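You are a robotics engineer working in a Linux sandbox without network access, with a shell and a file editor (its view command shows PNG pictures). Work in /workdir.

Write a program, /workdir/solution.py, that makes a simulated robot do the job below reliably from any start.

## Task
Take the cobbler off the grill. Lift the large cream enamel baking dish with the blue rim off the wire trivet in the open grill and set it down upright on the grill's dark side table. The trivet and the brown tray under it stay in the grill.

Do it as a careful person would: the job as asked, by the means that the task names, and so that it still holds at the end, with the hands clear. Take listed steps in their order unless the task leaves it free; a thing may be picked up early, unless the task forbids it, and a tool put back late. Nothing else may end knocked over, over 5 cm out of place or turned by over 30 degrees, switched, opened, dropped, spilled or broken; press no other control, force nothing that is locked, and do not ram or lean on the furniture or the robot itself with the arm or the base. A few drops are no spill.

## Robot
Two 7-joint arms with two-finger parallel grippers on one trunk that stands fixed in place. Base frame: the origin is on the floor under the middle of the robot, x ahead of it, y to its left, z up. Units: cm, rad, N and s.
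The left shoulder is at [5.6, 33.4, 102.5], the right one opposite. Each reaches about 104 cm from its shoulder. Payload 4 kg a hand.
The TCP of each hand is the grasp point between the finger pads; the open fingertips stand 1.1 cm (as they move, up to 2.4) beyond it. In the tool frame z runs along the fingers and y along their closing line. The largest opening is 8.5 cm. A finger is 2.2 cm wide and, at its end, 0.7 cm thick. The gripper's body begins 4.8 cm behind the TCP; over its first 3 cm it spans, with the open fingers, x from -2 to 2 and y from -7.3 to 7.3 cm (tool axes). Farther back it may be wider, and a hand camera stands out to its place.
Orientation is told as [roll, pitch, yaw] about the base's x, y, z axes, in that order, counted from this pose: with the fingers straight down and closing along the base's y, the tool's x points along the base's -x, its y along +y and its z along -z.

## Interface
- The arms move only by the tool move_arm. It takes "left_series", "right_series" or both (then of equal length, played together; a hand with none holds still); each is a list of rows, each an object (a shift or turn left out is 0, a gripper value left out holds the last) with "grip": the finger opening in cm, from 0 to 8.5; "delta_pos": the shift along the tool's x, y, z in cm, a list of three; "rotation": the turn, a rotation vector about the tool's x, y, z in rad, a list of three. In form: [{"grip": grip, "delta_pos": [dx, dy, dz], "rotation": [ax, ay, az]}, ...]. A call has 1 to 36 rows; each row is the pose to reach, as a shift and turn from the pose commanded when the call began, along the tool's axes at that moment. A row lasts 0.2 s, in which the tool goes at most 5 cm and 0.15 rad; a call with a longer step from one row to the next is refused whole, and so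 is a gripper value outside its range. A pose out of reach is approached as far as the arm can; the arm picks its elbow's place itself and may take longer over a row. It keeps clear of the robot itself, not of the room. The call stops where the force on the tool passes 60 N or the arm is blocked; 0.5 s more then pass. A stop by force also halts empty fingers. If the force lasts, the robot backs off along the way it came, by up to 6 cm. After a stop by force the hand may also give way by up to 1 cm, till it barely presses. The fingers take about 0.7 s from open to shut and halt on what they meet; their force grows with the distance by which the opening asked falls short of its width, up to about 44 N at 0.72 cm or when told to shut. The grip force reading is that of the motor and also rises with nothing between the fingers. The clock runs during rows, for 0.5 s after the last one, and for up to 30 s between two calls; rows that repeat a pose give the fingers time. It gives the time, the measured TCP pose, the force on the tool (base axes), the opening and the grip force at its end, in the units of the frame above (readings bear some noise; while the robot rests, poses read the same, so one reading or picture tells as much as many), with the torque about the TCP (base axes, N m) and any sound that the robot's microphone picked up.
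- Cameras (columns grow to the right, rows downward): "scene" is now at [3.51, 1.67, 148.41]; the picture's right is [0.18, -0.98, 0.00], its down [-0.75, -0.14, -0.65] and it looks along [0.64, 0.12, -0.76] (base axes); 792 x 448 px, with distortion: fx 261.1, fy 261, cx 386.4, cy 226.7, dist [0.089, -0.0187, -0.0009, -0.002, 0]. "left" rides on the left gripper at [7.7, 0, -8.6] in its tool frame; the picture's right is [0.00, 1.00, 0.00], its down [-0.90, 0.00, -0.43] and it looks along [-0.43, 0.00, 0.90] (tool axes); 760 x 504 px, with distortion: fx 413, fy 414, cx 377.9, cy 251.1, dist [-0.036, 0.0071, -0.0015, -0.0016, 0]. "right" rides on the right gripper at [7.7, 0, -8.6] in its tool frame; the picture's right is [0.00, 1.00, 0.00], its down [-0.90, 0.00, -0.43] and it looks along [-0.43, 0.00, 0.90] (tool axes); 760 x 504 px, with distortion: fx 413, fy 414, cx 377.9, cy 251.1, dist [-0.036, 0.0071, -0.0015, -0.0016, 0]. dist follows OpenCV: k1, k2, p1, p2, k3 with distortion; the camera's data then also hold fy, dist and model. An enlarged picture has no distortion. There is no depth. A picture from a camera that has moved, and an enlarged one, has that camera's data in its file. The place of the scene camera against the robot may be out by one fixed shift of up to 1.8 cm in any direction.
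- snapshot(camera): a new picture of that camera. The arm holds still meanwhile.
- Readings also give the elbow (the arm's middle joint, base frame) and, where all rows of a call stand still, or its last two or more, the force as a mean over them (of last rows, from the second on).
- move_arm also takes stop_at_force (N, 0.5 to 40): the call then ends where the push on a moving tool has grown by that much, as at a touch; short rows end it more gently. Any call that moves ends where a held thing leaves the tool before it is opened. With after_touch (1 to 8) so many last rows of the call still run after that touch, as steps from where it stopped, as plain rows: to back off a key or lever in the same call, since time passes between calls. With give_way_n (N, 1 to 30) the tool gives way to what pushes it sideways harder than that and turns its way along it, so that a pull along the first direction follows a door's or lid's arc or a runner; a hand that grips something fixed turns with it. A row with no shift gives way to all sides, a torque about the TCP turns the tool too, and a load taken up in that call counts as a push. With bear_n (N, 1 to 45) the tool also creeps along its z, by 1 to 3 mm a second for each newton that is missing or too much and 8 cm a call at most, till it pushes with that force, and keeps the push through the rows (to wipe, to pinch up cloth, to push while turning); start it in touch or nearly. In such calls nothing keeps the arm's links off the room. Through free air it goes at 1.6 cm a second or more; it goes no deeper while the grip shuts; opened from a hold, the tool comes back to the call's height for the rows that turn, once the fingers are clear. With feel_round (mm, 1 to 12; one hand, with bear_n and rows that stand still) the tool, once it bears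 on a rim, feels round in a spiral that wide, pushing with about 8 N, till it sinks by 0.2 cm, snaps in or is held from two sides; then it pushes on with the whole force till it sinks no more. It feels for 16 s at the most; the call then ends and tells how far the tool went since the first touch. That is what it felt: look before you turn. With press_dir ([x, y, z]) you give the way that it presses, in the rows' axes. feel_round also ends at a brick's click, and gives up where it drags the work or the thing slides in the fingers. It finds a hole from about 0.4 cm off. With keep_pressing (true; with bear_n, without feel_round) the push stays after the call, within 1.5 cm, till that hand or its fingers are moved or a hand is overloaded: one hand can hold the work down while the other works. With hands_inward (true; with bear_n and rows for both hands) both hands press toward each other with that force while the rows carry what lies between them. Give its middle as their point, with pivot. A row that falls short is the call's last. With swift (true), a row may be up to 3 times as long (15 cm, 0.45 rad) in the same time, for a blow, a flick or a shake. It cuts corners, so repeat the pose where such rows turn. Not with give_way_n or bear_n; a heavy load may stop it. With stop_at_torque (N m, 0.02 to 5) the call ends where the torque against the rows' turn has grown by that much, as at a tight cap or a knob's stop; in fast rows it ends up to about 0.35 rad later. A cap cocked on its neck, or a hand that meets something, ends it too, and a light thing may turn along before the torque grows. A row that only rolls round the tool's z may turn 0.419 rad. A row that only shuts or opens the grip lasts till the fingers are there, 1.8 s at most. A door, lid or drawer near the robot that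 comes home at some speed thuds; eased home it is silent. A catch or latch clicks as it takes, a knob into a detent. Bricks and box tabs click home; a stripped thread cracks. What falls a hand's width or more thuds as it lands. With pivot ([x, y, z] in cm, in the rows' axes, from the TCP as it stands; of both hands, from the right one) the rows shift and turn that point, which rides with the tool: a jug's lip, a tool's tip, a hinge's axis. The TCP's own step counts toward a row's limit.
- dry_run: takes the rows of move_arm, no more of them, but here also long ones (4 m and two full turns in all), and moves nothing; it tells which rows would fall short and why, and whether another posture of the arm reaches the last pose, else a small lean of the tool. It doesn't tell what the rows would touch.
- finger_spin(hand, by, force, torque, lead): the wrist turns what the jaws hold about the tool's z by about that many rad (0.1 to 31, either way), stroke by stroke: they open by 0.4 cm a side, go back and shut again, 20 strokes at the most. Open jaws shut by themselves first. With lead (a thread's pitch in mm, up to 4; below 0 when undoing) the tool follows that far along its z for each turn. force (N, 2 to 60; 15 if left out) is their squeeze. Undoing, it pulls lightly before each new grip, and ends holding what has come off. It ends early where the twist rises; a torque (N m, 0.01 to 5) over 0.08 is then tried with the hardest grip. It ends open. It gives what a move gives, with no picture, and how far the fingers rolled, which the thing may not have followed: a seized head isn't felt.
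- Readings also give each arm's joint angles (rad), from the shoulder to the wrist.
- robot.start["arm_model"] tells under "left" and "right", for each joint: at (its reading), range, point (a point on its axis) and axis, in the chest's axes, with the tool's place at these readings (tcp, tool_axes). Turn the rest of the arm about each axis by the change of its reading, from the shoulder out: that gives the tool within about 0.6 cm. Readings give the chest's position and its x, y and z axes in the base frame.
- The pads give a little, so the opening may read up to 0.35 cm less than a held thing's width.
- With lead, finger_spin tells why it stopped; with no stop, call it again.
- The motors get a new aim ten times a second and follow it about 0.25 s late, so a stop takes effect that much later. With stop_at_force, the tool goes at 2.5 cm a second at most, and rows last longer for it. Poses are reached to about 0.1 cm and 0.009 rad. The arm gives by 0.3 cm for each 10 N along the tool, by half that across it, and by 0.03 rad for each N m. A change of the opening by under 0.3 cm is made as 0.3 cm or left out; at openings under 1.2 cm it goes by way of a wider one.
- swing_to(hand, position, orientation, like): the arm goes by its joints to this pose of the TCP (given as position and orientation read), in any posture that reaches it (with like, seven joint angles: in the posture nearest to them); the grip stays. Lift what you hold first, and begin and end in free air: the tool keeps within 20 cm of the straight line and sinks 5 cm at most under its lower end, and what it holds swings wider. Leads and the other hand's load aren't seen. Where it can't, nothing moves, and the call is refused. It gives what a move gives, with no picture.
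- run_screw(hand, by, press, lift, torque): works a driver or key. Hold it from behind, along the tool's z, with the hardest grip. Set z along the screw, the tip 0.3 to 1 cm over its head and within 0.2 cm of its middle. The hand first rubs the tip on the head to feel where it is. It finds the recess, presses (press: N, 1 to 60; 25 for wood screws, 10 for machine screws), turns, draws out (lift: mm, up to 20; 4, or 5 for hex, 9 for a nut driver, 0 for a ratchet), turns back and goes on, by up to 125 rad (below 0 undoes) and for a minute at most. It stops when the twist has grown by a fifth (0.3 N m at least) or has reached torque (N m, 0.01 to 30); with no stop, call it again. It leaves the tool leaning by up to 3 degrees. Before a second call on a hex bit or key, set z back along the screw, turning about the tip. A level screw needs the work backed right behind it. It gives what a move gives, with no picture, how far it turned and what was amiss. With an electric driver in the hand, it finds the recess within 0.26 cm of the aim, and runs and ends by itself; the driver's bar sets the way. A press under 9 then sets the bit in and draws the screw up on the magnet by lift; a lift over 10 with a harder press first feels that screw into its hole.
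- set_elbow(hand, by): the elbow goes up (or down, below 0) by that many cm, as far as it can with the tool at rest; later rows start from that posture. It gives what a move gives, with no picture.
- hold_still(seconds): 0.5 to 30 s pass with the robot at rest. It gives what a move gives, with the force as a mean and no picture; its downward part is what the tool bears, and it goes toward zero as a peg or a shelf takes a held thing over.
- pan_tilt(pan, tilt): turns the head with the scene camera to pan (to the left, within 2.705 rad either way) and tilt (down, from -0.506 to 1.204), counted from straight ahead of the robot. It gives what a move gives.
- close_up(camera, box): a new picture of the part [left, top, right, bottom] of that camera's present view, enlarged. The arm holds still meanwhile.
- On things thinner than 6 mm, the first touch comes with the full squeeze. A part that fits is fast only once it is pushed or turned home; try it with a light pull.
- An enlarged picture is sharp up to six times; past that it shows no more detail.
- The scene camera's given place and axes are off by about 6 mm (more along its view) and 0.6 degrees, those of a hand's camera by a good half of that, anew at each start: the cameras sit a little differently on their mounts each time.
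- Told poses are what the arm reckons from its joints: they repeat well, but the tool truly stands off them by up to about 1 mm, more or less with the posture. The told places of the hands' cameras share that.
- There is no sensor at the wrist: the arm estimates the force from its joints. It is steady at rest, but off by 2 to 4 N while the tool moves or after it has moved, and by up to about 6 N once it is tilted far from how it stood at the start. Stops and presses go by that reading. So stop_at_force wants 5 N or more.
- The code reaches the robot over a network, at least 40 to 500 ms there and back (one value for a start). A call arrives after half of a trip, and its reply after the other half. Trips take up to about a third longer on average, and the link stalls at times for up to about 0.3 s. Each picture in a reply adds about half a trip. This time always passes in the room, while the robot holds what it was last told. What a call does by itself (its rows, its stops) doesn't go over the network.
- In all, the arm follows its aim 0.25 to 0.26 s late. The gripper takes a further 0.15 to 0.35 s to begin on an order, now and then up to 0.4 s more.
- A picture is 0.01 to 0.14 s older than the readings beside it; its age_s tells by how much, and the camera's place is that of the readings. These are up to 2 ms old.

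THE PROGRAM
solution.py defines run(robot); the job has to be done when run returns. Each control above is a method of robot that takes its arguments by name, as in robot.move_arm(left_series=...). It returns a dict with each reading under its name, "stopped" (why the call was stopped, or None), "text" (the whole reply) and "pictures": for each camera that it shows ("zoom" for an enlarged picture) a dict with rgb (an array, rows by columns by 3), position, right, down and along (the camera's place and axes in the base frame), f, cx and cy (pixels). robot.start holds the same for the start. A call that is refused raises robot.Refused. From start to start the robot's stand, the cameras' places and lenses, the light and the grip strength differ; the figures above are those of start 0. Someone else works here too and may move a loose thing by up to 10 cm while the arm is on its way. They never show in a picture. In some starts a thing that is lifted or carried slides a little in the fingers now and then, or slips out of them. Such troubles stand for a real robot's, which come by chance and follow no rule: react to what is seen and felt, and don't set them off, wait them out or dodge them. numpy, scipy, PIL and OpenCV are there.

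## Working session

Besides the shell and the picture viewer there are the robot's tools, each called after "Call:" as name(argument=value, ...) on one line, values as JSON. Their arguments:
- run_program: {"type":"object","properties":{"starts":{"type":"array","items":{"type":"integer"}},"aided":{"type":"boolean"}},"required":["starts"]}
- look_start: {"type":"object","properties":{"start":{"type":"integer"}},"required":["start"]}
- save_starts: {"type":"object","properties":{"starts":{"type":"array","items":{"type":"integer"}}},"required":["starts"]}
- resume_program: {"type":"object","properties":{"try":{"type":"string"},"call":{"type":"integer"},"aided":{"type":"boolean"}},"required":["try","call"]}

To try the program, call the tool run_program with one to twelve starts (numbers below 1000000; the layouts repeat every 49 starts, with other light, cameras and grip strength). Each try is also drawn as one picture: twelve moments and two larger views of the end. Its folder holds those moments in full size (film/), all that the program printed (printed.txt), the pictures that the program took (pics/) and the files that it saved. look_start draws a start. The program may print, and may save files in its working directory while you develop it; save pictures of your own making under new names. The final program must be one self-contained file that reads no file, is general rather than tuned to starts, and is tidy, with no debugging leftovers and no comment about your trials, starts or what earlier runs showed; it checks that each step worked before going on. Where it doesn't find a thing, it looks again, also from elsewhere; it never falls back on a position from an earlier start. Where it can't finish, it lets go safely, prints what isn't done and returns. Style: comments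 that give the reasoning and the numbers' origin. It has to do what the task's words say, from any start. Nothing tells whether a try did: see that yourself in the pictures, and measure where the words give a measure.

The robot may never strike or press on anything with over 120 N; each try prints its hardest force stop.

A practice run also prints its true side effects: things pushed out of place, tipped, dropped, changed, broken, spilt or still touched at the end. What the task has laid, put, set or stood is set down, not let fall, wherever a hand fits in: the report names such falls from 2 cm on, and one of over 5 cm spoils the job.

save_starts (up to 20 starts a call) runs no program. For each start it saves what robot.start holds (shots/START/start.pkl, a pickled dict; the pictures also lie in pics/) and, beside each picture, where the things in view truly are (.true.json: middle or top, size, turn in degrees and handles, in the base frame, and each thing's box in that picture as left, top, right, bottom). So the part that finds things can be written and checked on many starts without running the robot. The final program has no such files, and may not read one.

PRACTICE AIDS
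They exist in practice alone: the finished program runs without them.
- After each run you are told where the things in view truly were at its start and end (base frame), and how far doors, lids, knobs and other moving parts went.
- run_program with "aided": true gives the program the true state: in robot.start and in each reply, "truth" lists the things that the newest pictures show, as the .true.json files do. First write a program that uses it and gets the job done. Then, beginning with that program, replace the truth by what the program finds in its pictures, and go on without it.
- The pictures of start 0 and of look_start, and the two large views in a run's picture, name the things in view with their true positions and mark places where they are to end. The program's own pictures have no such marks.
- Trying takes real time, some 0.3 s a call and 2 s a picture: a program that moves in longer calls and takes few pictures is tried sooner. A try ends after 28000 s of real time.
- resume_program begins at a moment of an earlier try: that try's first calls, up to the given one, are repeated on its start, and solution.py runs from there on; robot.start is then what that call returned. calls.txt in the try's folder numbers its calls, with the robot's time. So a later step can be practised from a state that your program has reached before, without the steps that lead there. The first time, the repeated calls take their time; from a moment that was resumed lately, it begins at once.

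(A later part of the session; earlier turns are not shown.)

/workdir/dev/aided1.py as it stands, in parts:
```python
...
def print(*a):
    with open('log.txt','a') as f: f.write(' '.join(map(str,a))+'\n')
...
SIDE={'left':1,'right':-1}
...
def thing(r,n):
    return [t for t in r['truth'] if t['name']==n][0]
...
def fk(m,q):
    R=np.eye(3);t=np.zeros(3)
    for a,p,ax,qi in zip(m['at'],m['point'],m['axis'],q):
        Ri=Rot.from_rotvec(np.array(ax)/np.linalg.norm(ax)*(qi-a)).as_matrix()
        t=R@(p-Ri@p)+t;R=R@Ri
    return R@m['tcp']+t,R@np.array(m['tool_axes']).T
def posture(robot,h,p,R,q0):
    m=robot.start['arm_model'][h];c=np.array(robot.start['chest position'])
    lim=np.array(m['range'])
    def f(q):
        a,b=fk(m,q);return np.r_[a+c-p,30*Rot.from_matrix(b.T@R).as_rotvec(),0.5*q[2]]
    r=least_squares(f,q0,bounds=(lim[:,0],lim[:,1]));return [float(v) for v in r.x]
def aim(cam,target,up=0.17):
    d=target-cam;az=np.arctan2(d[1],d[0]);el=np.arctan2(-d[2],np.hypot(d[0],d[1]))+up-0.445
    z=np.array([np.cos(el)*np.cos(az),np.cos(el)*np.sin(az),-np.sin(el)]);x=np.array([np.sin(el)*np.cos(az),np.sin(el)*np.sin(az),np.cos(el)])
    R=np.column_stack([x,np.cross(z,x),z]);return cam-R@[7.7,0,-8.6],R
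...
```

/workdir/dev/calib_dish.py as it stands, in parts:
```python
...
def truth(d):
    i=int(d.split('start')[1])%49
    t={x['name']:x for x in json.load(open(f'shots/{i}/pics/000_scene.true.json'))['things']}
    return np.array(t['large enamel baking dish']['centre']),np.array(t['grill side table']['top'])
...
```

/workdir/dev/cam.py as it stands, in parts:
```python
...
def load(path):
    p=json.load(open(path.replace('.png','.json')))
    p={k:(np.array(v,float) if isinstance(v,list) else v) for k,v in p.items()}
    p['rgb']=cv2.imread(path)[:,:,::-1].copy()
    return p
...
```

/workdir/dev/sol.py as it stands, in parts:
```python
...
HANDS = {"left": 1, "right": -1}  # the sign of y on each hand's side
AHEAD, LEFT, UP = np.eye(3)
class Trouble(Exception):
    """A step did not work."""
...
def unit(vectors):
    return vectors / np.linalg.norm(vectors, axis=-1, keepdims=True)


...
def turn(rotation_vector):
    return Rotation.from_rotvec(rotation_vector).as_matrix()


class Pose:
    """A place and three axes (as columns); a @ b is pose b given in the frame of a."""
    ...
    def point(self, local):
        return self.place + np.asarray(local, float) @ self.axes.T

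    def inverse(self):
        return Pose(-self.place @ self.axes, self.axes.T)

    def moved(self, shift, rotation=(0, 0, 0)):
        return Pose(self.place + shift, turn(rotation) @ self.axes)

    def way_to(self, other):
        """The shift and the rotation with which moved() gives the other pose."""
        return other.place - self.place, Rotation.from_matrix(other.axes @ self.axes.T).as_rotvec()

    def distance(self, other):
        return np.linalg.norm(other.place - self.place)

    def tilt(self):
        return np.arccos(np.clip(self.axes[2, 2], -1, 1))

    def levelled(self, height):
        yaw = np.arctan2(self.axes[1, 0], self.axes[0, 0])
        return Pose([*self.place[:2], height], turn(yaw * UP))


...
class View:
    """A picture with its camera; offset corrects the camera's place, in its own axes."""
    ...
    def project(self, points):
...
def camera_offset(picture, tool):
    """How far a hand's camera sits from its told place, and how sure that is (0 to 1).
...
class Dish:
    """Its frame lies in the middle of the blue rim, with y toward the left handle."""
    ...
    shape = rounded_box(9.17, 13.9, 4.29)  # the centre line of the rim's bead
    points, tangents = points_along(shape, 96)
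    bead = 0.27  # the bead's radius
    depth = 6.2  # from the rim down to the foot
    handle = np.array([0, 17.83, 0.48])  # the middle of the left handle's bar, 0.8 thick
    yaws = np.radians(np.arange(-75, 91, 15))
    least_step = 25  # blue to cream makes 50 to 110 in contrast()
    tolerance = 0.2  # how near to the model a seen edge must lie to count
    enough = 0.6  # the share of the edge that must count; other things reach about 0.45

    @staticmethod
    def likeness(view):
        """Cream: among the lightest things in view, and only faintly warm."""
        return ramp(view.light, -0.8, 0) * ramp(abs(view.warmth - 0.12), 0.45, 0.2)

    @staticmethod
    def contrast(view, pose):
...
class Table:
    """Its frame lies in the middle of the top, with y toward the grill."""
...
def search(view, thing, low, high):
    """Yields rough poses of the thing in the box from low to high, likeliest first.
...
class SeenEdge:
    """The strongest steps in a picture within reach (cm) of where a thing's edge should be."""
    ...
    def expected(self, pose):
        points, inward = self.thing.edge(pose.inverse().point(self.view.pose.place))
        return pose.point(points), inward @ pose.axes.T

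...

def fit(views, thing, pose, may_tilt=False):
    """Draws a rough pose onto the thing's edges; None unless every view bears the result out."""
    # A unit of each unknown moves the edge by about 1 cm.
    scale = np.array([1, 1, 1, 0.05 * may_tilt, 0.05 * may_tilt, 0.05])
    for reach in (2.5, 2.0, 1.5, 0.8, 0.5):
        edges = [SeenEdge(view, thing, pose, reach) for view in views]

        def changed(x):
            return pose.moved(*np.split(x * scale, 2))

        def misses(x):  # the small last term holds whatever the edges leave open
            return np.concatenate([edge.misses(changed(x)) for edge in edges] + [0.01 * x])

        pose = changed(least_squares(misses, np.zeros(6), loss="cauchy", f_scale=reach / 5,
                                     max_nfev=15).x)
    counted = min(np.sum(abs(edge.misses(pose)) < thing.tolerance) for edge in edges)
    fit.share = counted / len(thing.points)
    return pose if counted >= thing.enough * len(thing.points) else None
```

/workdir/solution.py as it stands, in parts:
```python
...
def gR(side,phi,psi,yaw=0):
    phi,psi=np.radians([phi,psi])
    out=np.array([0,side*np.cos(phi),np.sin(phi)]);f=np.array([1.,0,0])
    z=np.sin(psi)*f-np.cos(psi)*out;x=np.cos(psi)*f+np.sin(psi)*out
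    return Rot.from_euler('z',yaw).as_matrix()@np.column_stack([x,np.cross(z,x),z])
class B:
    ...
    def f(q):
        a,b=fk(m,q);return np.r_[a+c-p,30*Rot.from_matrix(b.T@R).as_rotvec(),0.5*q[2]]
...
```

```bash
cd /workdir; cat > dev/t6.py <<'EOF'
import sys,glob,pickle,time;sys.path.insert(0,'dev')
from sol import *
from cam import load
from calib_dish import truth
np.set_printoptions(suppress=True,linewidth=220,precision=2)
O=pickle.load(open('dev/off.pkl','rb'))
Dish.enough=0;R=[]
for d in sorted(glob.glob('runs/00[78]_*')):
    c,t=truth(d);c=np.r_[c[:2],98.72];i=int(d.split('start')[1])
    F={h:sorted(glob.glob(f'{d}/pics/*_{h}.png'))[1+(h=='right'):] for h in HANDS}
    V=[View(load(F[h][1]),O[i,h]) for h in HANDS];p=fit(V,Dish,Pose(c),True)
    ims=[];out=[]
    for v in V:
        e=SeenEdge(v,Dish,p,.5);im=cv2.resize(v.rgb[:,:,::-1].astype(np.uint8),None,fx=2,fy=2,interpolation=cv2.INTER_CUBIC)
        for a,b,k in zip(v.project(e.expected(p)[0]),e.found,e.valid):
            cv2.circle(im,tuple(int(x*2+1) for x in a),1,(0,200,0),-1)
            if k: cv2.circle(im,tuple(int(x*2+1) for x in b),2,(0,0,255),-1)
        u=v.project(c).astype(int)*2;ims.append(im[170:900,u[0]-280:u[0]+280])
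        q=fit([v],Dish,Pose(c),True);out+=[e.valid.mean().round(2),round(fit.share,2),q.place-c]
    fit(V,Dish,Pose(c),True);print(d,p.place-c,round(fit.share,2),*out);R.append((fit.share,np.vstack(ims)))
R.sort(key=lambda a:a[0]);cv2.imwrite('dev/a.png',np.hstack([r[1] for r in R[:3]]))
EOF
python dev/t6.py
```

```text
runs/007_start1 [-0.    0.32  0.19] 0.5 0.82 0.82 [0.08 0.31 0.16] 0.77 0.81 [-0.27 -0.02  0.21]
runs/007_start2 [ 0.03 -0.24  0.09] 0.71 0.82 0.82 [-0.18 -0.1   0.15] 0.81 0.82 [ 0.17 -0.18  0.03]
runs/007_start3 [-0.18  0.09  0.05] 0.58 0.84 0.81 [-0.04  0.25 -0.01] 0.79 0.81 [-0.31 -0.01  0.09]
runs/008_start10 [ 0.11 -0.22  0.06] 0.73 0.83 0.82 [-0.09 -0.02  0.17] 0.79 0.82 [ 0.3  -0.09 -0.02]
runs/008_start11 [0.08 0.19 0.04] 0.7 0.81 0.81 [0.16 0.28 0.07] 0.82 0.81 [-0.13  0.11  0.06]
runs/008_start12 [ 0.18 -0.04  0.3 ] 0.67 0.81 0.81 [0.12 0.02 0.24] 0.82 0.82 [ 0.22 -0.02  0.28]
runs/008_start4 [-0.03 -0.08  0.16] 0.55 0.81 0.82 [-0.15  0.19  0.06] 0.81 0.81 [ 0.01 -0.12  0.18]
runs/008_start48 [ 0.1  -0.51  0.5 ] 0.29 0.71 0.82 [-0.31 -0.33  0.32] 0.8 0.82 [ 0.26 -0.24  0.34]
runs/008_start5 [ 0.09 -0.27  0.19] 0.5 0.82 0.82 [-0.03 -0.3   0.16] 0.79 0.82 [ 0.38 -0.1   0.09]
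runs/008_start6 [ 0.12 -0.2   0.14] 0.78 0.83 0.82 [ 0.14 -0.1   0.18] 0.81 0.8 [ 0.09 -0.28  0.12]
runs/008_start7 [ 0.02 -0.25  0.32] 0.32 0.82 0.82 [-0.24 -0.06  0.2 ] 0.82 0.82 [ 0.09 -0.14  0.25]
runs/008_start8 [-0.04  0.21  0.04] 0.64 0.81 0.81 [0.04 0.29 0.06] 0.81 0.81 [-0.16 -0.09  0.08]
runs/008_start9 [-0.1  -0.    0.05] 0.43 0.83 0.81 [-0.34  0.17 -0.  ] 0.83 0.79 [ 0.03 -0.14  0.11]
```

View /workdir/dev/a.png

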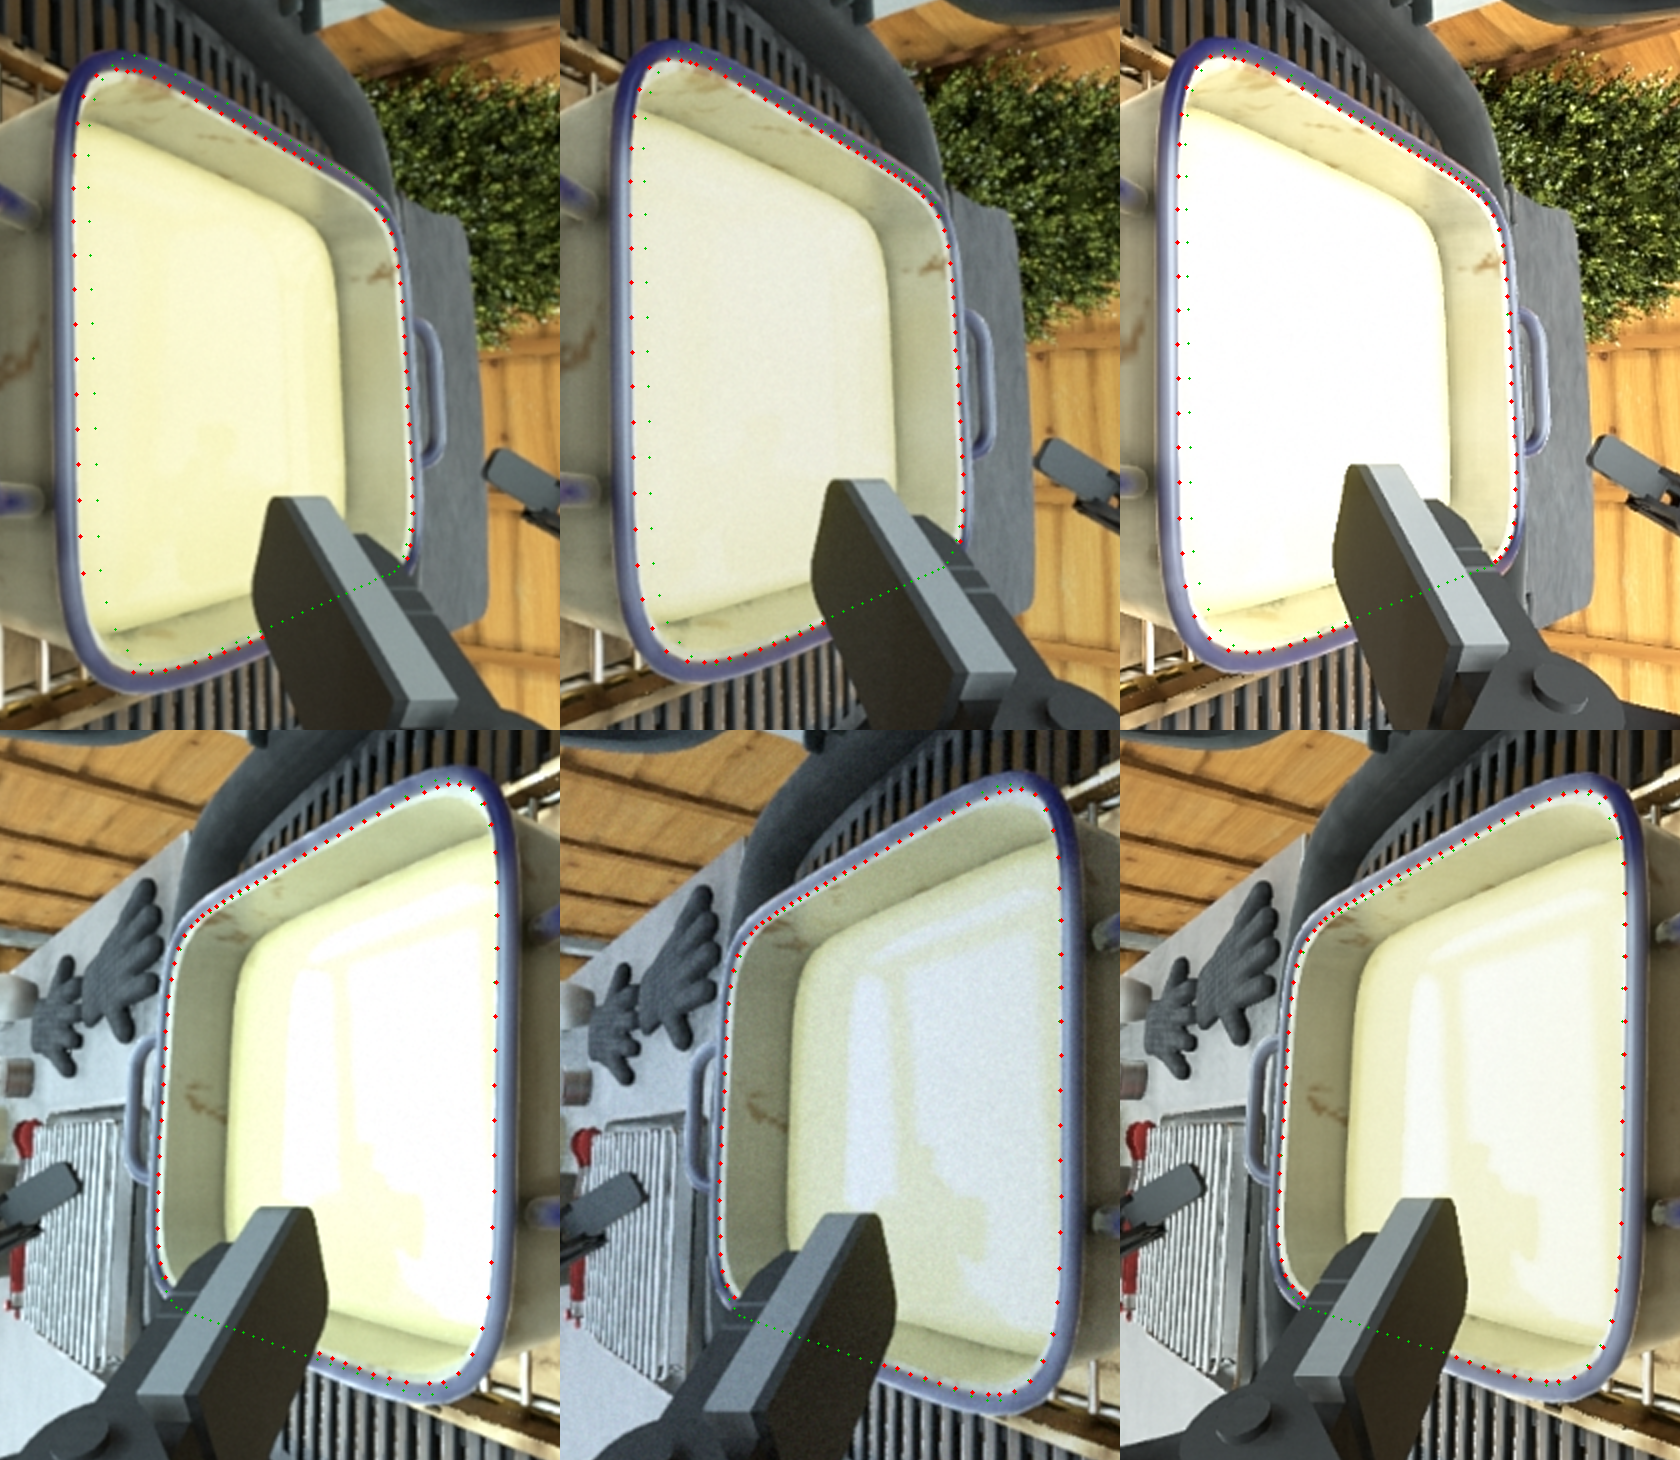

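```bash
cd /workdir; python - <<'EOF'
s=open('dev/sol.py').read()
a=s.index('def fit(views')
s=s[:a]+'''def fit(view, thing, pose, may_tilt=False):
    """Draws a rough pose onto the thing's edge; None unless the picture bears the result out."""
    # A unit of each unknown moves the edge by about 1 cm.
    scale = np.array([1, 1, 1, 0.05 * may_tilt, 0.05 * may_tilt, 0.05])
    for reach in (2.5, 2.0, 1.5, 0.8, 0.5):
        edge = SeenEdge(view, thing, pose, reach)

        def changed(x):
            return pose.moved(*np.split(x * scale, 2))

        def misses(x):  # the small last term holds whatever the edge leaves open
            return np.r_[edge.misses(changed(x)), 0.01 * x]

        pose = changed(least_squares(misses, np.zeros(6), loss="cauchy", f_scale=reach / 5,
                                     max_nfev=15).x)
    counted = np.sum(abs(edge.misses(pose)) < thing.tolerance)
    fit.share = counted / len(thing.points)
    return pose if counted >= thing.enough * len(thing.points) else None
'''
open('dev/sol.py','w').write(s)
EOF
cat > dev/t5.py <<'EOF'
import sys,glob,pickle,time;sys.path.insert(0,'dev')
from sol import *
from cam import load
from calib_dish import truth
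np.set_printoptions(suppress=True,linewidth=220,precision=2)
O=pickle.load(open('dev/off.pkl','rb'));rng=np.random.default_rng(0)
Dish.enough=Table.enough=0
def rv(p): return np.degrees(Rotation.from_matrix(p.axes).as_rotvec())
E={};wrong=[]
for d in sorted(glob.glob('runs/00[78]_*')):
    c,t=truth(d);c=np.r_[c[:2],98.72];i=int(d.split('start')[1])
    for h,sg in HANDS.items():
      F=sorted(glob.glob(f'{d}/pics/*_{h}.png'))[1+(h=='right'):];p=Pose(c+[1,1,2]);H=Dish.handle*[1,sg,1]
      for k,name in enumerate(['16','8','4.5','lifted','over','released']):
        V=View(load(F[k]),O[i,h])
        tr=c if k<3 else c+[0,0,2.4] if k==3 else np.r_[t[:2],c[2]+(2.4 if k==4 else -4)]
        if k>2: p=Pose(tr)
        p=fit(V,Dish,p,True);E.setdefault(name,[]).append(np.r_[(p.point(H)-tr-H)*[1,sg,1],rv(p),fit.share])
        if k in(0,1,2):
            for n in range(2):
                a=rng.uniform(0,7);m=rng.uniform(2,10);g=Pose(c+[m*np.cos(a),m*np.sin(a),0],turn(UP*rng.normal()*.1))
                q=fit(V,Dish,g,True);sh=fit.share;e=np.linalg.norm(q.place-c)
                res=[np.linalg.norm(fit(V,Dish,gs,True).place-c) for gs in search(V,Dish,g.place-[13,13,9],g.place+[13,13,9])]+[99]
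                wrong.append((k,m,e,sh,min(res)))
for k,v in E.items():
    v=np.array(v);print(k,'mean',v.mean(0),'min',v.min(0),'max',v.max(0))
w=np.array(wrong);bad=w[:,2]>.8;print(bad.sum(),len(w),'wrong',w[bad][np.argsort(w[bad,3])[-8:]],'min move wrong',np.sort(w[bad,1])[:5])
for k in(0,1,2): print(k,(w[w[:,0]==k,4]<.8).mean(0))
EOF
time python dev/t5.py
```

```text
16 mean [ 0.02  0.1   0.04  0.05 -0.02 -0.    0.97] min [-0.28 -0.36 -0.14 -0.57 -0.52 -0.29  0.93] max [0.43 0.36 0.17 0.73 0.36 0.44 0.99]
8 mean [0.08 0.08 0.03 0.01 0.05 0.   0.82] min [-0.21 -0.33 -0.15 -0.66 -0.54 -0.58  0.8 ] max [0.4  0.3  0.13 0.75 0.5  0.79 0.82]
4.5 mean [ 1.75 -2.27 -1.85  0.03  0.75  0.04  0.67] min [-0.   -3.39 -2.86 -3.83  0.11 -3.51  0.65] max [ 2.9  -0.04 -0.3   3.92  1.42  3.51  0.7 ]
lifted mean [ 0.34 -0.46 -0.21  0.05  0.26 -0.29  0.7 ] min [-0.93 -4.8  -3.13 -4.95 -0.26 -3.73  0.58] max [2.49 0.45 0.86 1.49 0.94 0.95 0.73]
over mean [ 0.27 -0.32 -0.21 -0.19  0.15 -0.05  0.7 ] min [-0.16 -0.86 -0.87 -1.91 -0.42 -0.95  0.61] max [0.68 0.17 0.23 1.26 0.9  1.03 0.72]
released mean [-0.04  0.1  -0.06  0.27  0.01  0.08  0.86] min [-0.4  -0.61 -0.43 -0.3  -0.52 -0.45  0.83] max [0.52 0.8  0.17 0.87 0.49 0.89 0.92]
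125 156 wrong [[2.   5.13 3.18 0.69 3.65]
 [2.   5.16 4.07 0.69 4.33]
 [0.   5.38 5.07 0.7  0.31]
 [2.   4.05 4.08 0.7  3.99]
 [0.   5.13 1.08 0.73 0.48]
 [0.   6.6  1.64 0.76 0.29]
 [0.   6.62 1.77 0.77 0.4 ]
 [0.   8.82 0.99 0.77 0.35]] min move wrong [2.   2.27 2.32 2.48 2.52]
0 1.0
1 0.6538461538461539
2 0.057692307692307696
real	1m33.367s
user	1m32.871s
sys	0m0.428s
```

```bash
cd /workdir; cat > dev/seeds.py <<'EOF'
import sys;sys.path.insert(0,'dev')
from aided1 import gR,posture,aim,SIDE,np,fk
import pickle,builtins
print=builtins.print
np.set_printoptions(suppress=True,linewidth=200,precision=2)
class R: start=pickle.load(open('shots/0/start.pkl','rb'))
def go(h,cam,t,seed):
    p,Rm=aim(np.array(cam,float),np.array(t,float))
    q=posture(R,h,p,Rm,seed);print(h,cam,t,p,np.array(q),np.linalg.norm(fk(R.start['arm_model'][h],q)[0]+R.start['chest position']-p).round(2))
for h,s in SIDE.items():
  for cam,t in(([45,56,133],[70,30,90]),([45,55,133],[70,40,90]),([42,50,133],[70,30,90]),([42,50,133],[70,55,90]),([42,30,138],[70,10,90])):
    go(h,np.array(cam)*[1,s,1],np.array(t)*[1,s,1],[.6*s,.3,0,1.5,.8*s,1.5,-1.5*s])
for T in([75,-26,88.5],[65,-31,88.5],[70,-36,88.5]):
  for off in([-25,-22,45],[-30,0,45],[-22,-10,42],[-15,-25,40]):
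    go('right',np.add(T,off),T,[-.8,.3,0,1.4,-.8,1.5,1.5])
EOF
python dev/seeds.py
```

```text
left [ 45  56 133] [70 30 90] [ 46.92  54.   121.79] [ 1.34 -0.79  1.52  1.34  3.05 -1.36 -1.96] 0.01
left [ 45  55 133] [70 40 90] [ 46.39  54.17 121.57] [ 1.94 -1.37  0.22  1.47  1.34  2.04 -0.06] 0.0
left [ 42  50 133] [70 30 90] [ 44.05  48.54 121.73] [ 2.01 -1.41  0.1   1.63  1.27  2.04 -0.22] 0.0
left [ 42  50 133] [70 55 90] [ 43.46  50.26 121.55] [-0.75 -0.29  0.    1.89 -0.57  0.85  0.8 ] 0.0
left [ 42  30 138] [70 10 90] [ 43.56  28.89 126.62] [-0.51 -0.26  0.    1.74 -0.83  1.29  1.22] 0.0
right [ 45 -56 133] [ 70 -30  90] [ 46.92 -54.   121.79] [-1.04  0.35  0.    1.31 -0.94  1.75  1.8 ] 0.0
right [ 45 -55 133] [ 70 -40  90] [ 46.39 -54.17 121.57] [-1.03  0.18  0.    1.47 -0.87  1.52  1.63] 0.0
right [ 42 -50 133] [ 70 -30  90] [ 44.05 -48.54 121.73] [-1.05  0.09  0.    1.63 -0.94  1.56  1.75] 0.0
right [ 42 -50 133] [ 70 -55  90] [ 43.46 -50.26 121.55] [-0.75 -0.29 -0.    1.89 -0.58  0.85  0.8 ] 0.0
right [ 42 -30 138] [ 70 -10  90] [ 43.56 -28.89 126.62] [-0.51 -0.26 -0.    1.74 -0.83  1.29  1.22] 0.0
right [ 50.  -48.  133.5] [75, -26, 88.5] [ 51.57 -46.62 122.15] [-0.83  0.22 -0.    1.44 -0.91  1.51  1.63] 0.0
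right [ 45.  -26.  133.5] [75, -26, 88.5] [ 46.53 -26.   122.06] [ 0.38 -0.32 -0.    1.9   0.42  0.78 -0.56] 0.0
right [ 53.  -36.  130.5] [75, -26, 88.5] [ 53.7  -35.68 118.98] [-0.41 -0.03 -0.    1.73 -0.7   0.97  1.1 ] 0.0
right [ 60.  -51.  128.5] [75, -26, 88.5] [ 61.03 -49.28 117.13] [-0.72  0.64 -0.    0.94 -0.9   1.71  1.68] 0.0
right [ 40.  -53.  133.5] [65, -31, 88.5] [ 41.57 -51.62 122.15] [-1.12  0.18  0.    1.48 -0.88  1.72  1.81] 0.0
right [ 35.  -31.  133.5] [65, -31, 88.5] [ 36.53 -31.   122.06] [ 0.26 -0.6  -0.    2.01  0.25  0.9  -0.33] 0.0
right [ 43.  -41.  130.5] [65, -31, 88.5] [ 43.7  -40.68 118.98] [-0.77 -0.17  0.    1.84 -0.79  1.23  1.38] 0.0
right [ 50.  -56.  128.5] [65, -31, 88.5] [ 51.03 -54.28 117.13] [-0.92  0.55 -0.    1.09 -0.85  1.82  1.86] 0.0
right [ 45.  -58.  133.5] [70, -36, 88.5] [ 46.57 -56.62 122.15] [-1.07  0.34  0.    1.26 -0.9   1.72  1.73] 0.0
right [ 40.  -36.  133.5] [70, -36, 88.5] [ 41.53 -36.   122.06] [-0.26 -0.47 -0.    1.97 -0.27  0.81  0.36] 0.0
right [ 48.  -46.  130.5] [70, -36, 88.5] [ 48.7  -45.68 118.98] [-0.77  0.   -0.    1.69 -0.79  1.22  1.4 ] 0.0
right [ 55.  -61.  128.5] [70, -36, 88.5] [ 56.03 -59.28 117.13] [-0.9   0.76 -0.    0.71 -0.9   1.92  1.72] 0.0
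```

```bash
cd /workdir; python - <<'EOF'
s=open('dev/sol.py').read()
a=s.index('def fit(view')
s=s[:a]+'''def fit(view, thing, pose, reaches, may_tilt):
    """Draws a rough pose onto the thing's edge; gives the share of the edge met, and the pose."""
    # A unit of each unknown moves the edge by about 1 cm.
    scale = np.array([1, 1, 1, 0.05 * may_tilt, 0.05 * may_tilt, 0.05])
    for reach in reaches:
        edge = SeenEdge(view, thing, pose, reach)

        def changed(x):
            return pose.moved(*np.split(x * scale, 2))

        def misses(x):  # the small last term holds whatever the edge leaves open
            return np.r_[edge.misses(changed(x)), 0.01 * x]

        pose = changed(least_squares(misses, np.zeros(6), loss="cauchy", f_scale=reach / 5,
                                     max_nfev=15).x)
    return np.sum(abs(edge.misses(pose)) < thing.tolerance) / len(thing.points), pose


def locate(view, thing, guesses, reaches=(2.5, 2.0, 1.5, 0.8, 0.5), may_tilt=False):
    """The best pose that the guesses lead to; None unless the picture bears it out."""
    fits = [fit(view, thing, guess, reaches, may_tilt) for guess in guesses]
    share, pose = max(fits, key=lambda result: result[0], default=(0, None))
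    return pose if share >= thing.enough else None


# ---------------------------------------------------------------- the arms

FINGERS_DOWN = np.diag([-1.0, 1.0, -1.0])  # the tool's axes at orientation [0, 0, 0]
WIDE_OPEN = 8.5


class Arms:
    """Moves the hands to poses in the base frame and keeps the latest readings."""

    def __init__(self, robot):
        self.robot, self.reading = robot, robot.start
        # Rows count from the pose last commanded, from which a loaded hand sags, so it is kept.
        self.aim = {hand: self.pose(hand) for hand in HANDS}

    def pose(self, hand):
        rotation = Rotation.from_euler("xyz", self.reading[f"{hand}_orientation"])
        return Pose(self.reading[f"{hand}_position"], rotation.as_matrix() @ FINGERS_DOWN)

    def opening(self, hand):
        return self.reading[f"{hand}_gripper_width"]

    def upward_force(self, hand):
        return self.reading[f"{hand}_ft_force"][2]

    def series(self, paths, **grip):
        """The rows that take each hand through its list of poses."""
        def row(hand, pose):
            shift, rotation = Pose((0, 0, 0)).way_to(self.aim[hand].inverse() @ pose)
            return {"delta_pos": shift.tolist(), "rotation": rotation.tolist(), **grip}

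        return {f"{hand}_series": [row(hand, pose) for pose in path] for hand, path in paths.items()}

    def can_follow(self, paths):
        return "every row is in reach" in self.robot.dry_run(**self.series(paths))["text"]

    def move(self, goals, pace=3.0, touch=None, **grip):
        """Goes straight to the goals at up to pace cm a row; tells whether the hands got there.

        Start and end are eased, so that the batter does not slop. With touch, the move
        ends where it meets that force.
        """
        ways = {hand: self.aim[hand].way_to(goal) for hand, goal in goals.items()}
        longest = max(max(np.linalg.norm(shift) / pace, np.linalg.norm(rotation) / 0.1)
                      for shift, rotation in ways.values())
        count = int(np.clip(np.ceil(longest * np.pi / 2), 4, 36))
        shares = (1 - np.cos(np.linspace(0, np.pi, count + 1)[1:])) / 2
        paths = {hand: [self.aim[hand].moved(share * shift, share * rotation) for share in shares]
                 for hand, (shift, rotation) in ways.items()}
        guard = {"stop_at_force": touch} if touch else {}
        self.reading = self.robot.move_arm(**self.series(paths, **grip), **guard)
        # The dish bends the arms by under 1 cm; more than that is a row that fell short.
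        arrived = not self.reading["stopped"] and all(
            self.pose(hand).distance(goal) < 1.5 for hand, goal in goals.items())
        self.aim.update(goals if arrived else {hand: self.pose(hand) for hand in goals})
        return arrived

    def set_fingers(self, opening):
        self.move(dict(self.aim), grip=opening)

    def swing(self, hand, goal, posture):
        """Goes by the joints, which also leaves the arm in a known posture."""
        orientation = Rotation.from_matrix(goal.axes @ FINGERS_DOWN).as_euler("xyz")
        self.reading = self.robot.swing_to(hand=hand, position=goal.place.tolist(),
                                           orientation=orientation.tolist(), like=posture)
        if self.reading["stopped"]:
            raise Trouble(f"the {hand} arm was stopped on its way")
        self.aim[hand] = goal


def looking(eye, target):
    """The tool pose that puts the hand's camera at eye, with the target above the fingers."""
    dx, dy, dz = np.subtract(target, eye)
    # The camera looks 0.445 below the fingers' line and is aimed 0.17 below the target.
    dip = np.arctan2(-dz, np.hypot(dx, dy)) + 0.17 - 0.445
    axes = turn(np.arctan2(dy, dx) * UP) @ turn((np.pi / 2 + dip) * LEFT) @ turn(np.pi * UP)
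    return Pose(eye, axes) @ Pose([-7.7, 0, 8.6])


def handle_grip(side, slant):
    """The tool pose, in the dish's frame, that pinches the bar of one handle.

    The hand comes from outside, 45 degrees from above: the upper finger dips into the
    loop, the lower one passes under the bar. The two lower fingers then form a V that
    carries the dish even if the pads slip. The slant points the fingers forward along
    the bar, which brings the wrist nearer to the shoulder.
    """
    outward = unit(side * LEFT + UP)
    x = np.cos(slant) * AHEAD + np.sin(slant) * outward
    z = np.sin(slant) * AHEAD - np.cos(slant) * outward
    return Pose(Dish.handle * [1, side, 1], np.column_stack([x, np.cross(z, x), z]))


def backed(tool, distance):
    return tool @ Pose([0, 0, -distance])


# ---------------------------------------------------------------- the job

# Things are sought wherever the arms could work on them, at about worktop height.
WORK_SPACE = np.array([35, -80, 76]), np.array([105, 80, 112])
# Where each hand's camera waits and what it faces: high up and out of the head's line of sight.
LOOKOUTS = {"left": ((42, 50, 133), (70, 50, 90)), "right": ((45, -56, 133), (70, -30, 90))}
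# Joint angles near which to be, from the arm model: elbow up, wrist far from its limits.
LOOKOUT_POSTURES = {"left": [-0.75, -0.2, 0, 1.85, -0.65, 0.95, 0.8],
                    "right": [-1.05, 0.35, 0, 1.3, -0.95, 1.75, 1.8]}
WORK_POSTURES = {"left": [-0.8, 0.65, 0, 1.1, -0.9, 1.5, 0.65],
                 "right": [0.35, 0.3, 0, 1.65, -0.95, 0.5, 0.1]}
# Places in the table's frame from which the whole top fits between a hand's fingers.
TABLE_VIEWS = [(-25, -22, 45), (-22, -10, 44), (-17, -24, 44)]

SLANTS = np.radians([32, 40, 48, 56])  # the least that reaches is taken
WRIST = 31  # from the TCP back to the wrist's centre, by the arm model
WRIST_REACH = 71  # from the shoulder: 73.5 with a straight arm, less a margin
STAND_OFF = 16  # back from the bar: the camera has the whole rim in view
NEAR = 7  # back from the bar: the open fingers are still clear of the dish
SLOT = 2.4  # opening that leaves 0.8 beside the bar and 0.6 between finger and rim
LIFT = 2.6  # the dish may sink 0.6 in the fingers and still clears the trivet by 2
OVER_TABLE = 6.5  # the grill's edge stands 3 above the table and has to be crossed
WEIGHT = 20
ATTEMPTS = 4


def stand_off(tool):
    return backed(tool, STAND_OFF).moved(3 * UP)


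class Job:
    def __init__(self, robot):
        self.robot, self.arms = robot, Arms(robot)
        self.offsets = {}  # of the hands' cameras
        self.sweep = None  # which way the hands face while they are at their lookouts
        self.dish = self.table = None  # poses as last seen or felt
        self.grips = {}  # each hand's pose in the dish's frame
        self.trail = []  # the poses that the dish has passed, while it is in the air
        for hand in HANDS:
            self.calibrate(hand, robot.start["pictures"][hand])

    # ------------------------------------------------------------ looking

    def calibrate(self, hand, picture):
        if hand not in self.offsets and self.arms.opening(hand) > WIDE_OPEN - 0.1:
            offset, score = camera_offset(picture, self.arms.pose(hand))
            if score > 0.58:  # a true match scores about 0.8; else the next picture is tried
                self.offsets[hand] = offset

    def look(self, camera):
        picture = self.robot.snapshot(camera=camera)["pictures"][camera]
        if camera in HANDS:
            self.calibrate(camera, picture)
        return View(picture, self.offsets.get(camera, (0, 0, 0)))

    def close_up(self, view, thing, guess):
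        pixels = view.project(guess.point(1.5 * thing.points))
        box = np.r_[np.maximum(pixels.min(axis=0), 0), np.minimum(pixels.max(axis=0), view.size)]
        return View(self.robot.close_up(camera="scene", box=box.astype(int).tolist())["pictures"]["zoom"])

    def park(self, sweep):
        """Takes the hands to their lookouts; a sweep shifts and turns all cameras to the left."""
        if sweep != self.sweep:
            for hand, (eye, target) in LOOKOUTS.items():
                goal = looking(eye + 8 * sweep * LEFT, target + 20 * sweep * LEFT)
                self.arms.swing(hand, goal, LOOKOUT_POSTURES[hand])
            self.robot.pan_tilt(pan=0.4 * sweep, tilt=0.72)  # the tilt centres the work space
            self.sweep = sweep

    def survey(self, thing):
        """Finds a thing to about 2 cm: with the head, failing that with the hands, then afresh."""
        for sweep in (0, -1, 1):
            self.park(sweep)
            view = self.look("scene")
            sightings = chain(
                (locate(self.close_up(view, thing, guess), thing, [guess])
                 for guess in search(view, thing, *WORK_SPACE)),
                (locate(other, thing, search(other, thing, *WORK_SPACE))
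                 for other in map(self.look, HANDS)))
            pose = next(filter(None, sightings), None)
            if pose:
                return pose
        raise Trouble(f"the {thing.name} was not found")

    def measure_table(self):
        """The table to about 0.5 cm, by the right hand's camera, which is the more exact one."""
        rough = self.survey(Table)
        self.sweep = None
        for eye in rough.point(TABLE_VIEWS):
            self.arms.move({"right": looking(eye, rough.place)})
            pose = locate(self.look("right"), Table, [rough])
            if pose and pose.distance(rough) < 5:
                return pose
        return rough  # still good enough: the top is 3 wider than the foot on each side

    def measure_dish(self, near):
        """The dish's pose from both hands' cameras; None unless both see it and agree."""
        poses = {}
        for hand in HANDS:
            view = self.look(hand)
            if near:  # from here a wide reach would take the blue handle for the rim
                poses[hand] = locate(view, Dish, [self.dish], reaches=(1.0, 0.7, 0.5), may_tilt=True)
            else:  # someone may have moved it by 10
                guesses = search(view, Dish, self.dish.place - (14, 14, 9), self.dish.place + (14, 14, 9))
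                poses[hand] = locate(view, Dish, [self.dish, *guesses], may_tilt=True)
        if not all(poses.values()) or poses["left"].distance(poses["right"]) > 2:
            return None
        # Each camera is most exact at its own end of the dish.
        left, right = (poses[hand].point(Dish.handle * [1, side, 1]) for hand, side in HANDS.items())
        y = unit(left - right)
        x = unit(np.cross(y, sum(pose.axes[:, 2] for pose in poses.values())))
        return Pose((left + right) / 2, np.column_stack([x, y, np.cross(x, y)])) @ Pose(-Dish.handle[2] * UP)

    # ------------------------------------------------------------ planning

    def tools(self, dish, back=0):
        return {hand: backed(dish @ grip, back) for hand, grip in self.grips.items()}

    def goal(self):
        """The dish standing in the middle of the table."""
        return self.table @ Pose(Dish.depth * UP)

    def choose_grips(self):
        chest = np.array(self.arms.reading["chest position"])
        for slant in SLANTS:
            self.grips = {hand: handle_grip(side, slant) for hand, side in HANDS.items()}
            spans = [np.linalg.norm(backed(pose, WRIST).place - chest - (5.6, 33.4 * HANDS[hand], 0))
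                     for dish in (self.dish, self.goal()) for hand, tool in self.tools(dish).items()
                     for pose in (tool, stand_off(tool))]
            if max(spans) < WRIST_REACH:
                return
        raise Trouble("the handles are out of reach")

    def route(self):
        """Level poses of the dish from just above its place to just above the goal."""
        goal = self.goal()
        # The high end of a leaning dish has to rise as well.
        height = max(self.dish.place[2] + LIFT + Dish.handle[1] * np.sin(self.dish.tilt()),
                     goal.place[2] + OVER_TABLE)
        start = self.dish.levelled(height)
        shift, rotation = start.way_to(goal.levelled(height))
        # The hold is checked after each leg. The hands go straight, so a leg may turn but little.
        legs = int(np.ceil(max(np.linalg.norm(shift) / 16, np.linalg.norm(rotation) / 0.15)))
        return [start.moved(share * shift, share * rotation) for share in np.linspace(0, 1, legs + 1)]

    # ------------------------------------------------------------ acting

    def face_dish(self):
        """Stands the hands off the handles and measures the dish, following it if it has moved."""
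        for _ in range(ATTEMPTS):
            self.choose_grips()
            goals = {hand: stand_off(tool) for hand, tool in self.tools(self.dish).items()}
            if self.sweep is None and self.arms.aim["left"].distance(goals["left"]) < 20:
                self.arms.move(goals, grip=WIDE_OPEN)
            else:
                for hand in ("right", "left"):
                    self.arms.swing(hand, goals[hand], WORK_POSTURES[hand])
            self.sweep = None
            expected, seen = self.dish, self.measure_dish(near=False)
            self.dish = seen or self.survey(Dish)
            if seen and seen.distance(expected) < 5:
                return
        raise Trouble("the hands' cameras could not make out the dish")

    def holding(self):
        """The hands whose fingers are shut on a bar; empty ones shut to 0."""
        return [hand for hand in HANDS if 0.5 < self.arms.opening(hand) < 1.4]

    def take(self):
        """Pinches both handles. The hands feel their way, and 10 N is well above the force's noise."""
        if not self.arms.move(self.tools(self.dish, NEAR), touch=10):
            raise Trouble("a hand met something on its way to the dish")
        seen = self.measure_dish(near=True)
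        if not seen:
            raise Trouble("the dish is no longer where it was seen")
        self.dish = seen
        self.arms.move(self.tools(seen, NEAR - 2), pace=1.0, grip=SLOT)
        self.arms.set_fingers(SLOT)
        way = [self.tools(pose) for pose in (seen, *self.route(), self.goal())]
        if not self.arms.can_follow({hand: [tools[hand] for tools in way] for hand in HANDS}):
            raise Trouble("the arms cannot follow the way to the table")
        if not self.arms.move(self.tools(seen), pace=0.6, touch=10):
            raise Trouble("a finger met something beside the handle")
        self.arms.set_fingers(0)
        if len(self.holding()) < 2:
            raise Trouble("a hand missed its handle")

    def carry(self):
        unloaded = sum(map(self.arms.upward_force, HANDS))
        for leg, pose in enumerate(self.route()):
            self.trail.append(pose)
            arrived = self.arms.move(self.tools(pose), pace=1.3 if leg else 0.5)
            load = unloaded - sum(map(self.arms.upward_force, HANDS))
            if len(self.holding()) < 2:
                raise Trouble("a handle slipped out")
            if not arrived or load < WEIGHT / 2:
                raise Trouble("the dish does not hang free")

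    def put_down(self):
        """Lowers each hand that holds the dish until a support has taken that hand's load."""
        arms, loaded = self.arms, self.holding()
        hanging = {hand: arms.upward_force(hand) for hand in HANDS}
        lowest = self.goal().place[2] - 4  # nothing that could carry the dish lies deeper
        creep = 0
        while loaded:
            if min(arms.aim[hand].place[2] for hand in loaded) < lowest:
                raise Trouble("nothing was felt under the dish")
            # After a touch the arms give way by up to 1 cm and take the load up again,
            # so the last bit is gone in small plain steps.
            drop, touch = (0.2, None) if creep else (3.5, 8)
            goals = {hand: arms.aim[hand].moved(-drop * UP) for hand in loaded}
            creep = max(creep - 1, 0) if arms.move(goals, pace=0.3, touch=touch) else 8
            loaded = [hand for hand in loaded if hand in self.holding()
                      and arms.upward_force(hand) - hanging[hand] < 0.7 * WEIGHT / 2]
        lower = min(HANDS, key=lambda hand: arms.aim[hand].place[2])
        self.dish, self.trail = arms.aim[lower] @ self.grips[lower].inverse(), []

    def make_safe(self):
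        """Rests a dish that is in the air: back where it came from, if both hands still have it."""
        if self.trail:
            for pose in reversed(self.trail):
                if len(self.holding()) == 2:
                    self.arms.move(self.tools(pose), pace=1.3)
            self.put_down()

    def let_go(self):
        """Opens only as far as the loops allow and draws the fingers straight out of them."""
        arms = self.arms
        arms.set_fingers(SLOT)
        if self.holding():
            raise Trouble("the fingers do not open")
        if not arms.move({hand: backed(arms.aim[hand], NEAR) for hand in HANDS}, pace=1.0, touch=10):
            raise Trouble("a finger is caught on the dish")
        arms.aim = {hand: arms.pose(hand) for hand in HANDS}  # unloaded, they are where they aim

    def is_done(self):
        """Level, at the table's height and with the whole foot (16 by 26) on the top."""
        offset = self.goal().inverse().point(self.dish.place)
        return np.all(abs(offset) < (8, 2.5, 3)) and self.dish.tilt() < 0.06

    def do(self):
        self.dish = self.survey(Dish)
        self.table = self.measure_table()
        self.face_dish()
        for _ in range(ATTEMPTS):
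            if self.dish.tilt() > 0.35:
                raise Trouble("the dish leans too far to be picked up")
            try:
                self.take()
                self.carry()
                self.put_down()
            except (Trouble, self.robot.Refused) as trouble:
                print(f"Breaking off this attempt: {trouble}.")
                self.make_safe()
            self.let_go()
            self.face_dish()
            if self.is_done():
                return
        raise Trouble(f"{ATTEMPTS} attempts failed")


def run(robot):
    try:
        Job(robot).do()
        print("Done: the dish stands on the side table and the hands are clear.")
    except (Trouble, robot.Refused) as trouble:
        print(f"Not done: the dish is not known to stand on the side table, as {trouble}.")
'''
s=s.replace("enough = 0.6  # the share of the edge that must count; other things reach about 0.45","enough = 0.65  # the share of the edge that must count; the fingers hide up to 0.25")
open('dev/sol.py','w').write(s)
EOF
cat > dev/tail.py <<'EOF'


# ===== development wrapper =====
def _log(*a):
    with open('log.txt','a') as f: f.write(' '.join(map(str,a))+'\n')
np.set_printoptions(suppress=True,linewidth=220,precision=2)
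class _Proxy:
    def __init__(s,robot): s._r=robot;s.start=robot.start;s.Refused=robot.Refused;s.n=0
    def __getattr__(s,name):
        def call(**kw):
            import inspect
            who='<'.join(f.function for f in inspect.stack()[1:5] if f.function not in('move','do','run','<genexpr>','_run'))
            s.n+=1
            try: r=getattr(s._r,name)(**kw)
            except s.Refused as e:
                _log(s.n,name,who,'REFUSED',e);raise
            if name in('move_arm','swing_to'):
                _log(s.n,name,who,r['time'],'STOP '+r['stopped'][:70] if r['stopped'] else '',[k for k in r if 'sound' in k or 'short' in k] or '',*[f"| {np.array(r[h+'_position'])} F{np.array(r[h+'_ft_force']).round()} w{r[h+'_gripper_width']}"+(f" q{np.array(r[h+'_joint angles'])}" if name=='swing_to' else '') for h in HANDS])
            elif name=='dry_run': _log(s.n,name,r['text'][:300].replace('\n',' / '))
            else: _log(s.n,name,who,kw)
            return r
        return call
_fit=fit
def fit(view,thing,pose,reaches,may_tilt):
    sh,p=_fit(view,thing,pose,reaches,may_tilt);_log('    fit',thing.name,pose.place,'->',p.place,np.degrees(Rotation.from_matrix(p.axes).as_rotvec()),round(sh,2));return sh,p
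_run=run
def run(robot):
    _run(_Proxy(robot))
EOF
python - <<'EOF'
import sys;sys.path.insert(0,'/workdir/dev')
import sol,aided1,numpy as np
p,R=aided1.aim(np.array([45,-56,133.]),np.array([72,-30,88.]));q=sol.looking((45,-56,133),(72,-30,88))
sys.stdout.write(str((abs(p-q.place).max(),abs(R-q.axes).max(),abs(aided1.gR(-1,45,32)-sol.handle_grip(-1,np.radians(32)).axes).max()))+'\n')
EOF
cat dev/sol.py dev/tail.py > solution.py
```

```text
(np.float64(7.105427357601002e-15), np.float64(3.3306690738754696e-16), np.float64(1.1102230246251565e-16))
```

Call:
run_program(starts=[0,48])

```text
start 0: the program ran to its end; ended at 90 s after 37 calls; force stops 0; side effects: none; picture: runs/009_start0/film.png
truly, at the start (base frame, cm): large enamel baking dish middle [75.5, 32.8, 96.1], turned -90.0 degrees; grill side table top [75.0, -26.0, 88.5], turned -90.0 degrees; main burner knob middle [48.6, -4.4, 84.8], turned to 0.0 degrees (shut 0.0, open 160.0); side table bolt middle [54.6, -19.1, 83.2], slid to -0.0 (shut 0.0, open 8.6); igniter button middle [50.0, 65.0, 81.2], slid to -0.0 (shut 0.0, open 0.6); middle burner knob middle [48.3, 2.1, 79.5], turned to 0.0 degrees (shut 0.0, open 160.0); folding side table middle [75.2, -26.1, 86.4], turned to 0.2 degrees (shut 88.0, open 0.0)
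truly, at the end (base frame, cm): large enamel baking dish middle [75.0, -26.6, 92.0], turned -90.0 degrees; grill side table top [75.0, -26.0, 88.5], turned -90.0 degrees; cast-iron grate middle [75.5, 13.6, 88.2], turned -90.0 degrees; main burner knob middle [48.6, -4.4, 84.8], turned to 0.0 degrees (shut 0.0, open 160.0); middle burner knob middle [48.3, 2.1, 79.5], turned to 0.0 degrees (shut 0.0, open 160.0); side table bolt middle [54.6, -19.1, 83.2], slid to 0.0 (shut 0.0, open 8.6); folding side table middle [75.2, -26.1, 86.4], turned to 0.2 degrees (shut 88.0, open 0.0); roasting trivet middle [75.5, 32.8, 90.9], turned -90.0 degrees; heat-shield tray middle [75.5, 32.8, 89.6], turned -90.0 degrees
truly, parts that move: main burner knob turns from 0 (shut) to 160 (open) degrees: 0 at the start, 0 to 0 on the way, 0 at the end; side table bolt slides from 0 (shut) to 86 (open) mm: -0 at the start, -0 to -0 on the way, 0 at the end; igniter button slides from 0 (shut) to 6 (open) mm: -0 at the start, -0 to -0 on the way, -0 at the end; middle burner knob turns from 0 (shut) to 160 (open) degrees: 0 at the start, 0 to 0 on the way, 0 at the end; folding side table turns from 88 (shut) to 0 (open) degrees: 0.2 at the start, 0.2 to 0.2 on the way, 0.2 at the end; grease drawer slides from 0 (shut) to 240 (open) mm: 0 at the start, 0 to 0 on the way, 0 at the end; grill lid turns from 0 (shut) to 88 (open) degrees: 88 at the start, 88 to 88 on the way, 88 at the end; gas regulator switch turns from 0 (shut) to 90 (open) degrees: 0 at the start, 0 to 0 on the way, 0 at the end
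Done: the dish stands on the side table and the hands are clear.

start 48: the program ran to its end; ended at 77 s after 34 calls; force stops 0; side effects: none; picture: runs/009_start48/film.png
truly, at the start (base frame, cm): large enamel baking dish middle [70.5, 27.8, 96.1], turned -90.0 degrees; grill side table top [70.0, -31.0, 88.5], turned -90.0 degrees; main burner knob middle [43.7, -9.4, 84.8], turned to 0.0 degrees (shut 0.0, open 160.0); side table bolt middle [49.6, -24.1, 83.2], slid to -0.0 (shut 0.0, open 8.6); middle burner knob middle [43.3, -2.9, 79.5], turned to 0.0 degrees (shut 0.0, open 160.0); roasting trivet middle [70.5, 27.8, 90.9], turned -90.0 degrees; cast-iron grate middle [70.5, 8.6, 88.2], turned -90.0 degrees; heat-shield tray middle [70.5, 27.8, 89.6], turned -90.0 degrees; folding side table middle [70.2, -31.1, 86.4], turned to 0.2 degrees (shut 88.0, open 0.0)
truly, at the end (base frame, cm): large enamel baking dish middle [69.7, -31.4, 92.0], turned -90.0 degrees; grill side table top [70.0, -31.0, 88.5], turned -90.0 degrees; cast-iron grate middle [70.5, 8.6, 88.2], turned -90.0 degrees; main burner knob middle [43.7, -9.4, 84.8], turned to 0.0 degrees (shut 0.0, open 160.0); middle burner knob middle [43.3, -2.9, 79.5], turned to 0.0 degrees (shut 0.0, open 160.0); side table bolt middle [49.6, -24.1, 83.2], slid to 0.0 (shut 0.0, open 8.6); folding side table middle [70.2, -31.1, 86.4], turned to 0.2 degrees (shut 88.0, open 0.0); roasting trivet middle [70.5, 27.8, 90.9], turned -90.0 degrees; heat-shield tray middle [70.5, 27.8, 89.6], turned -90.0 degrees
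truly, parts that move: main burner knob turns from 0 (shut) to 160 (open) degrees: 0 at the start, 0 to 0 on the way, 0 at the end; side table bolt slides from 0 (shut) to 86 (open) mm: -0 at the start, -0 to -0 on the way, 0 at the end; middle burner knob turns from 0 (shut) to 160 (open) degrees: 0 at the start, 0 to 0 on the way, 0 at the end; folding side table turns from 88 (shut) to 0 (open) degrees: 0.2 at the start, 0.2 to 0.2 on the way, 0.2 at the end; igniter button slides from 0 (shut) to 6 (open) mm: -0 at the start, -0 to -0 on the way, -0 at the end; grease drawer slides from 0 (shut) to 240 (open) mm: 0 at the start, 0 to 0 on the way, 0 at the end; grill lid turns from 0 (shut) to 88 (open) degrees: 88 at the start, 88 to 88 on the way, 88 at the end; gas regulator switch turns from 0 (shut) to 90 (open) degrees: 0 at the start, 0 to 0 on the way, 0 at the end
Done: the dish stands on the side table and the hands are clear.
```

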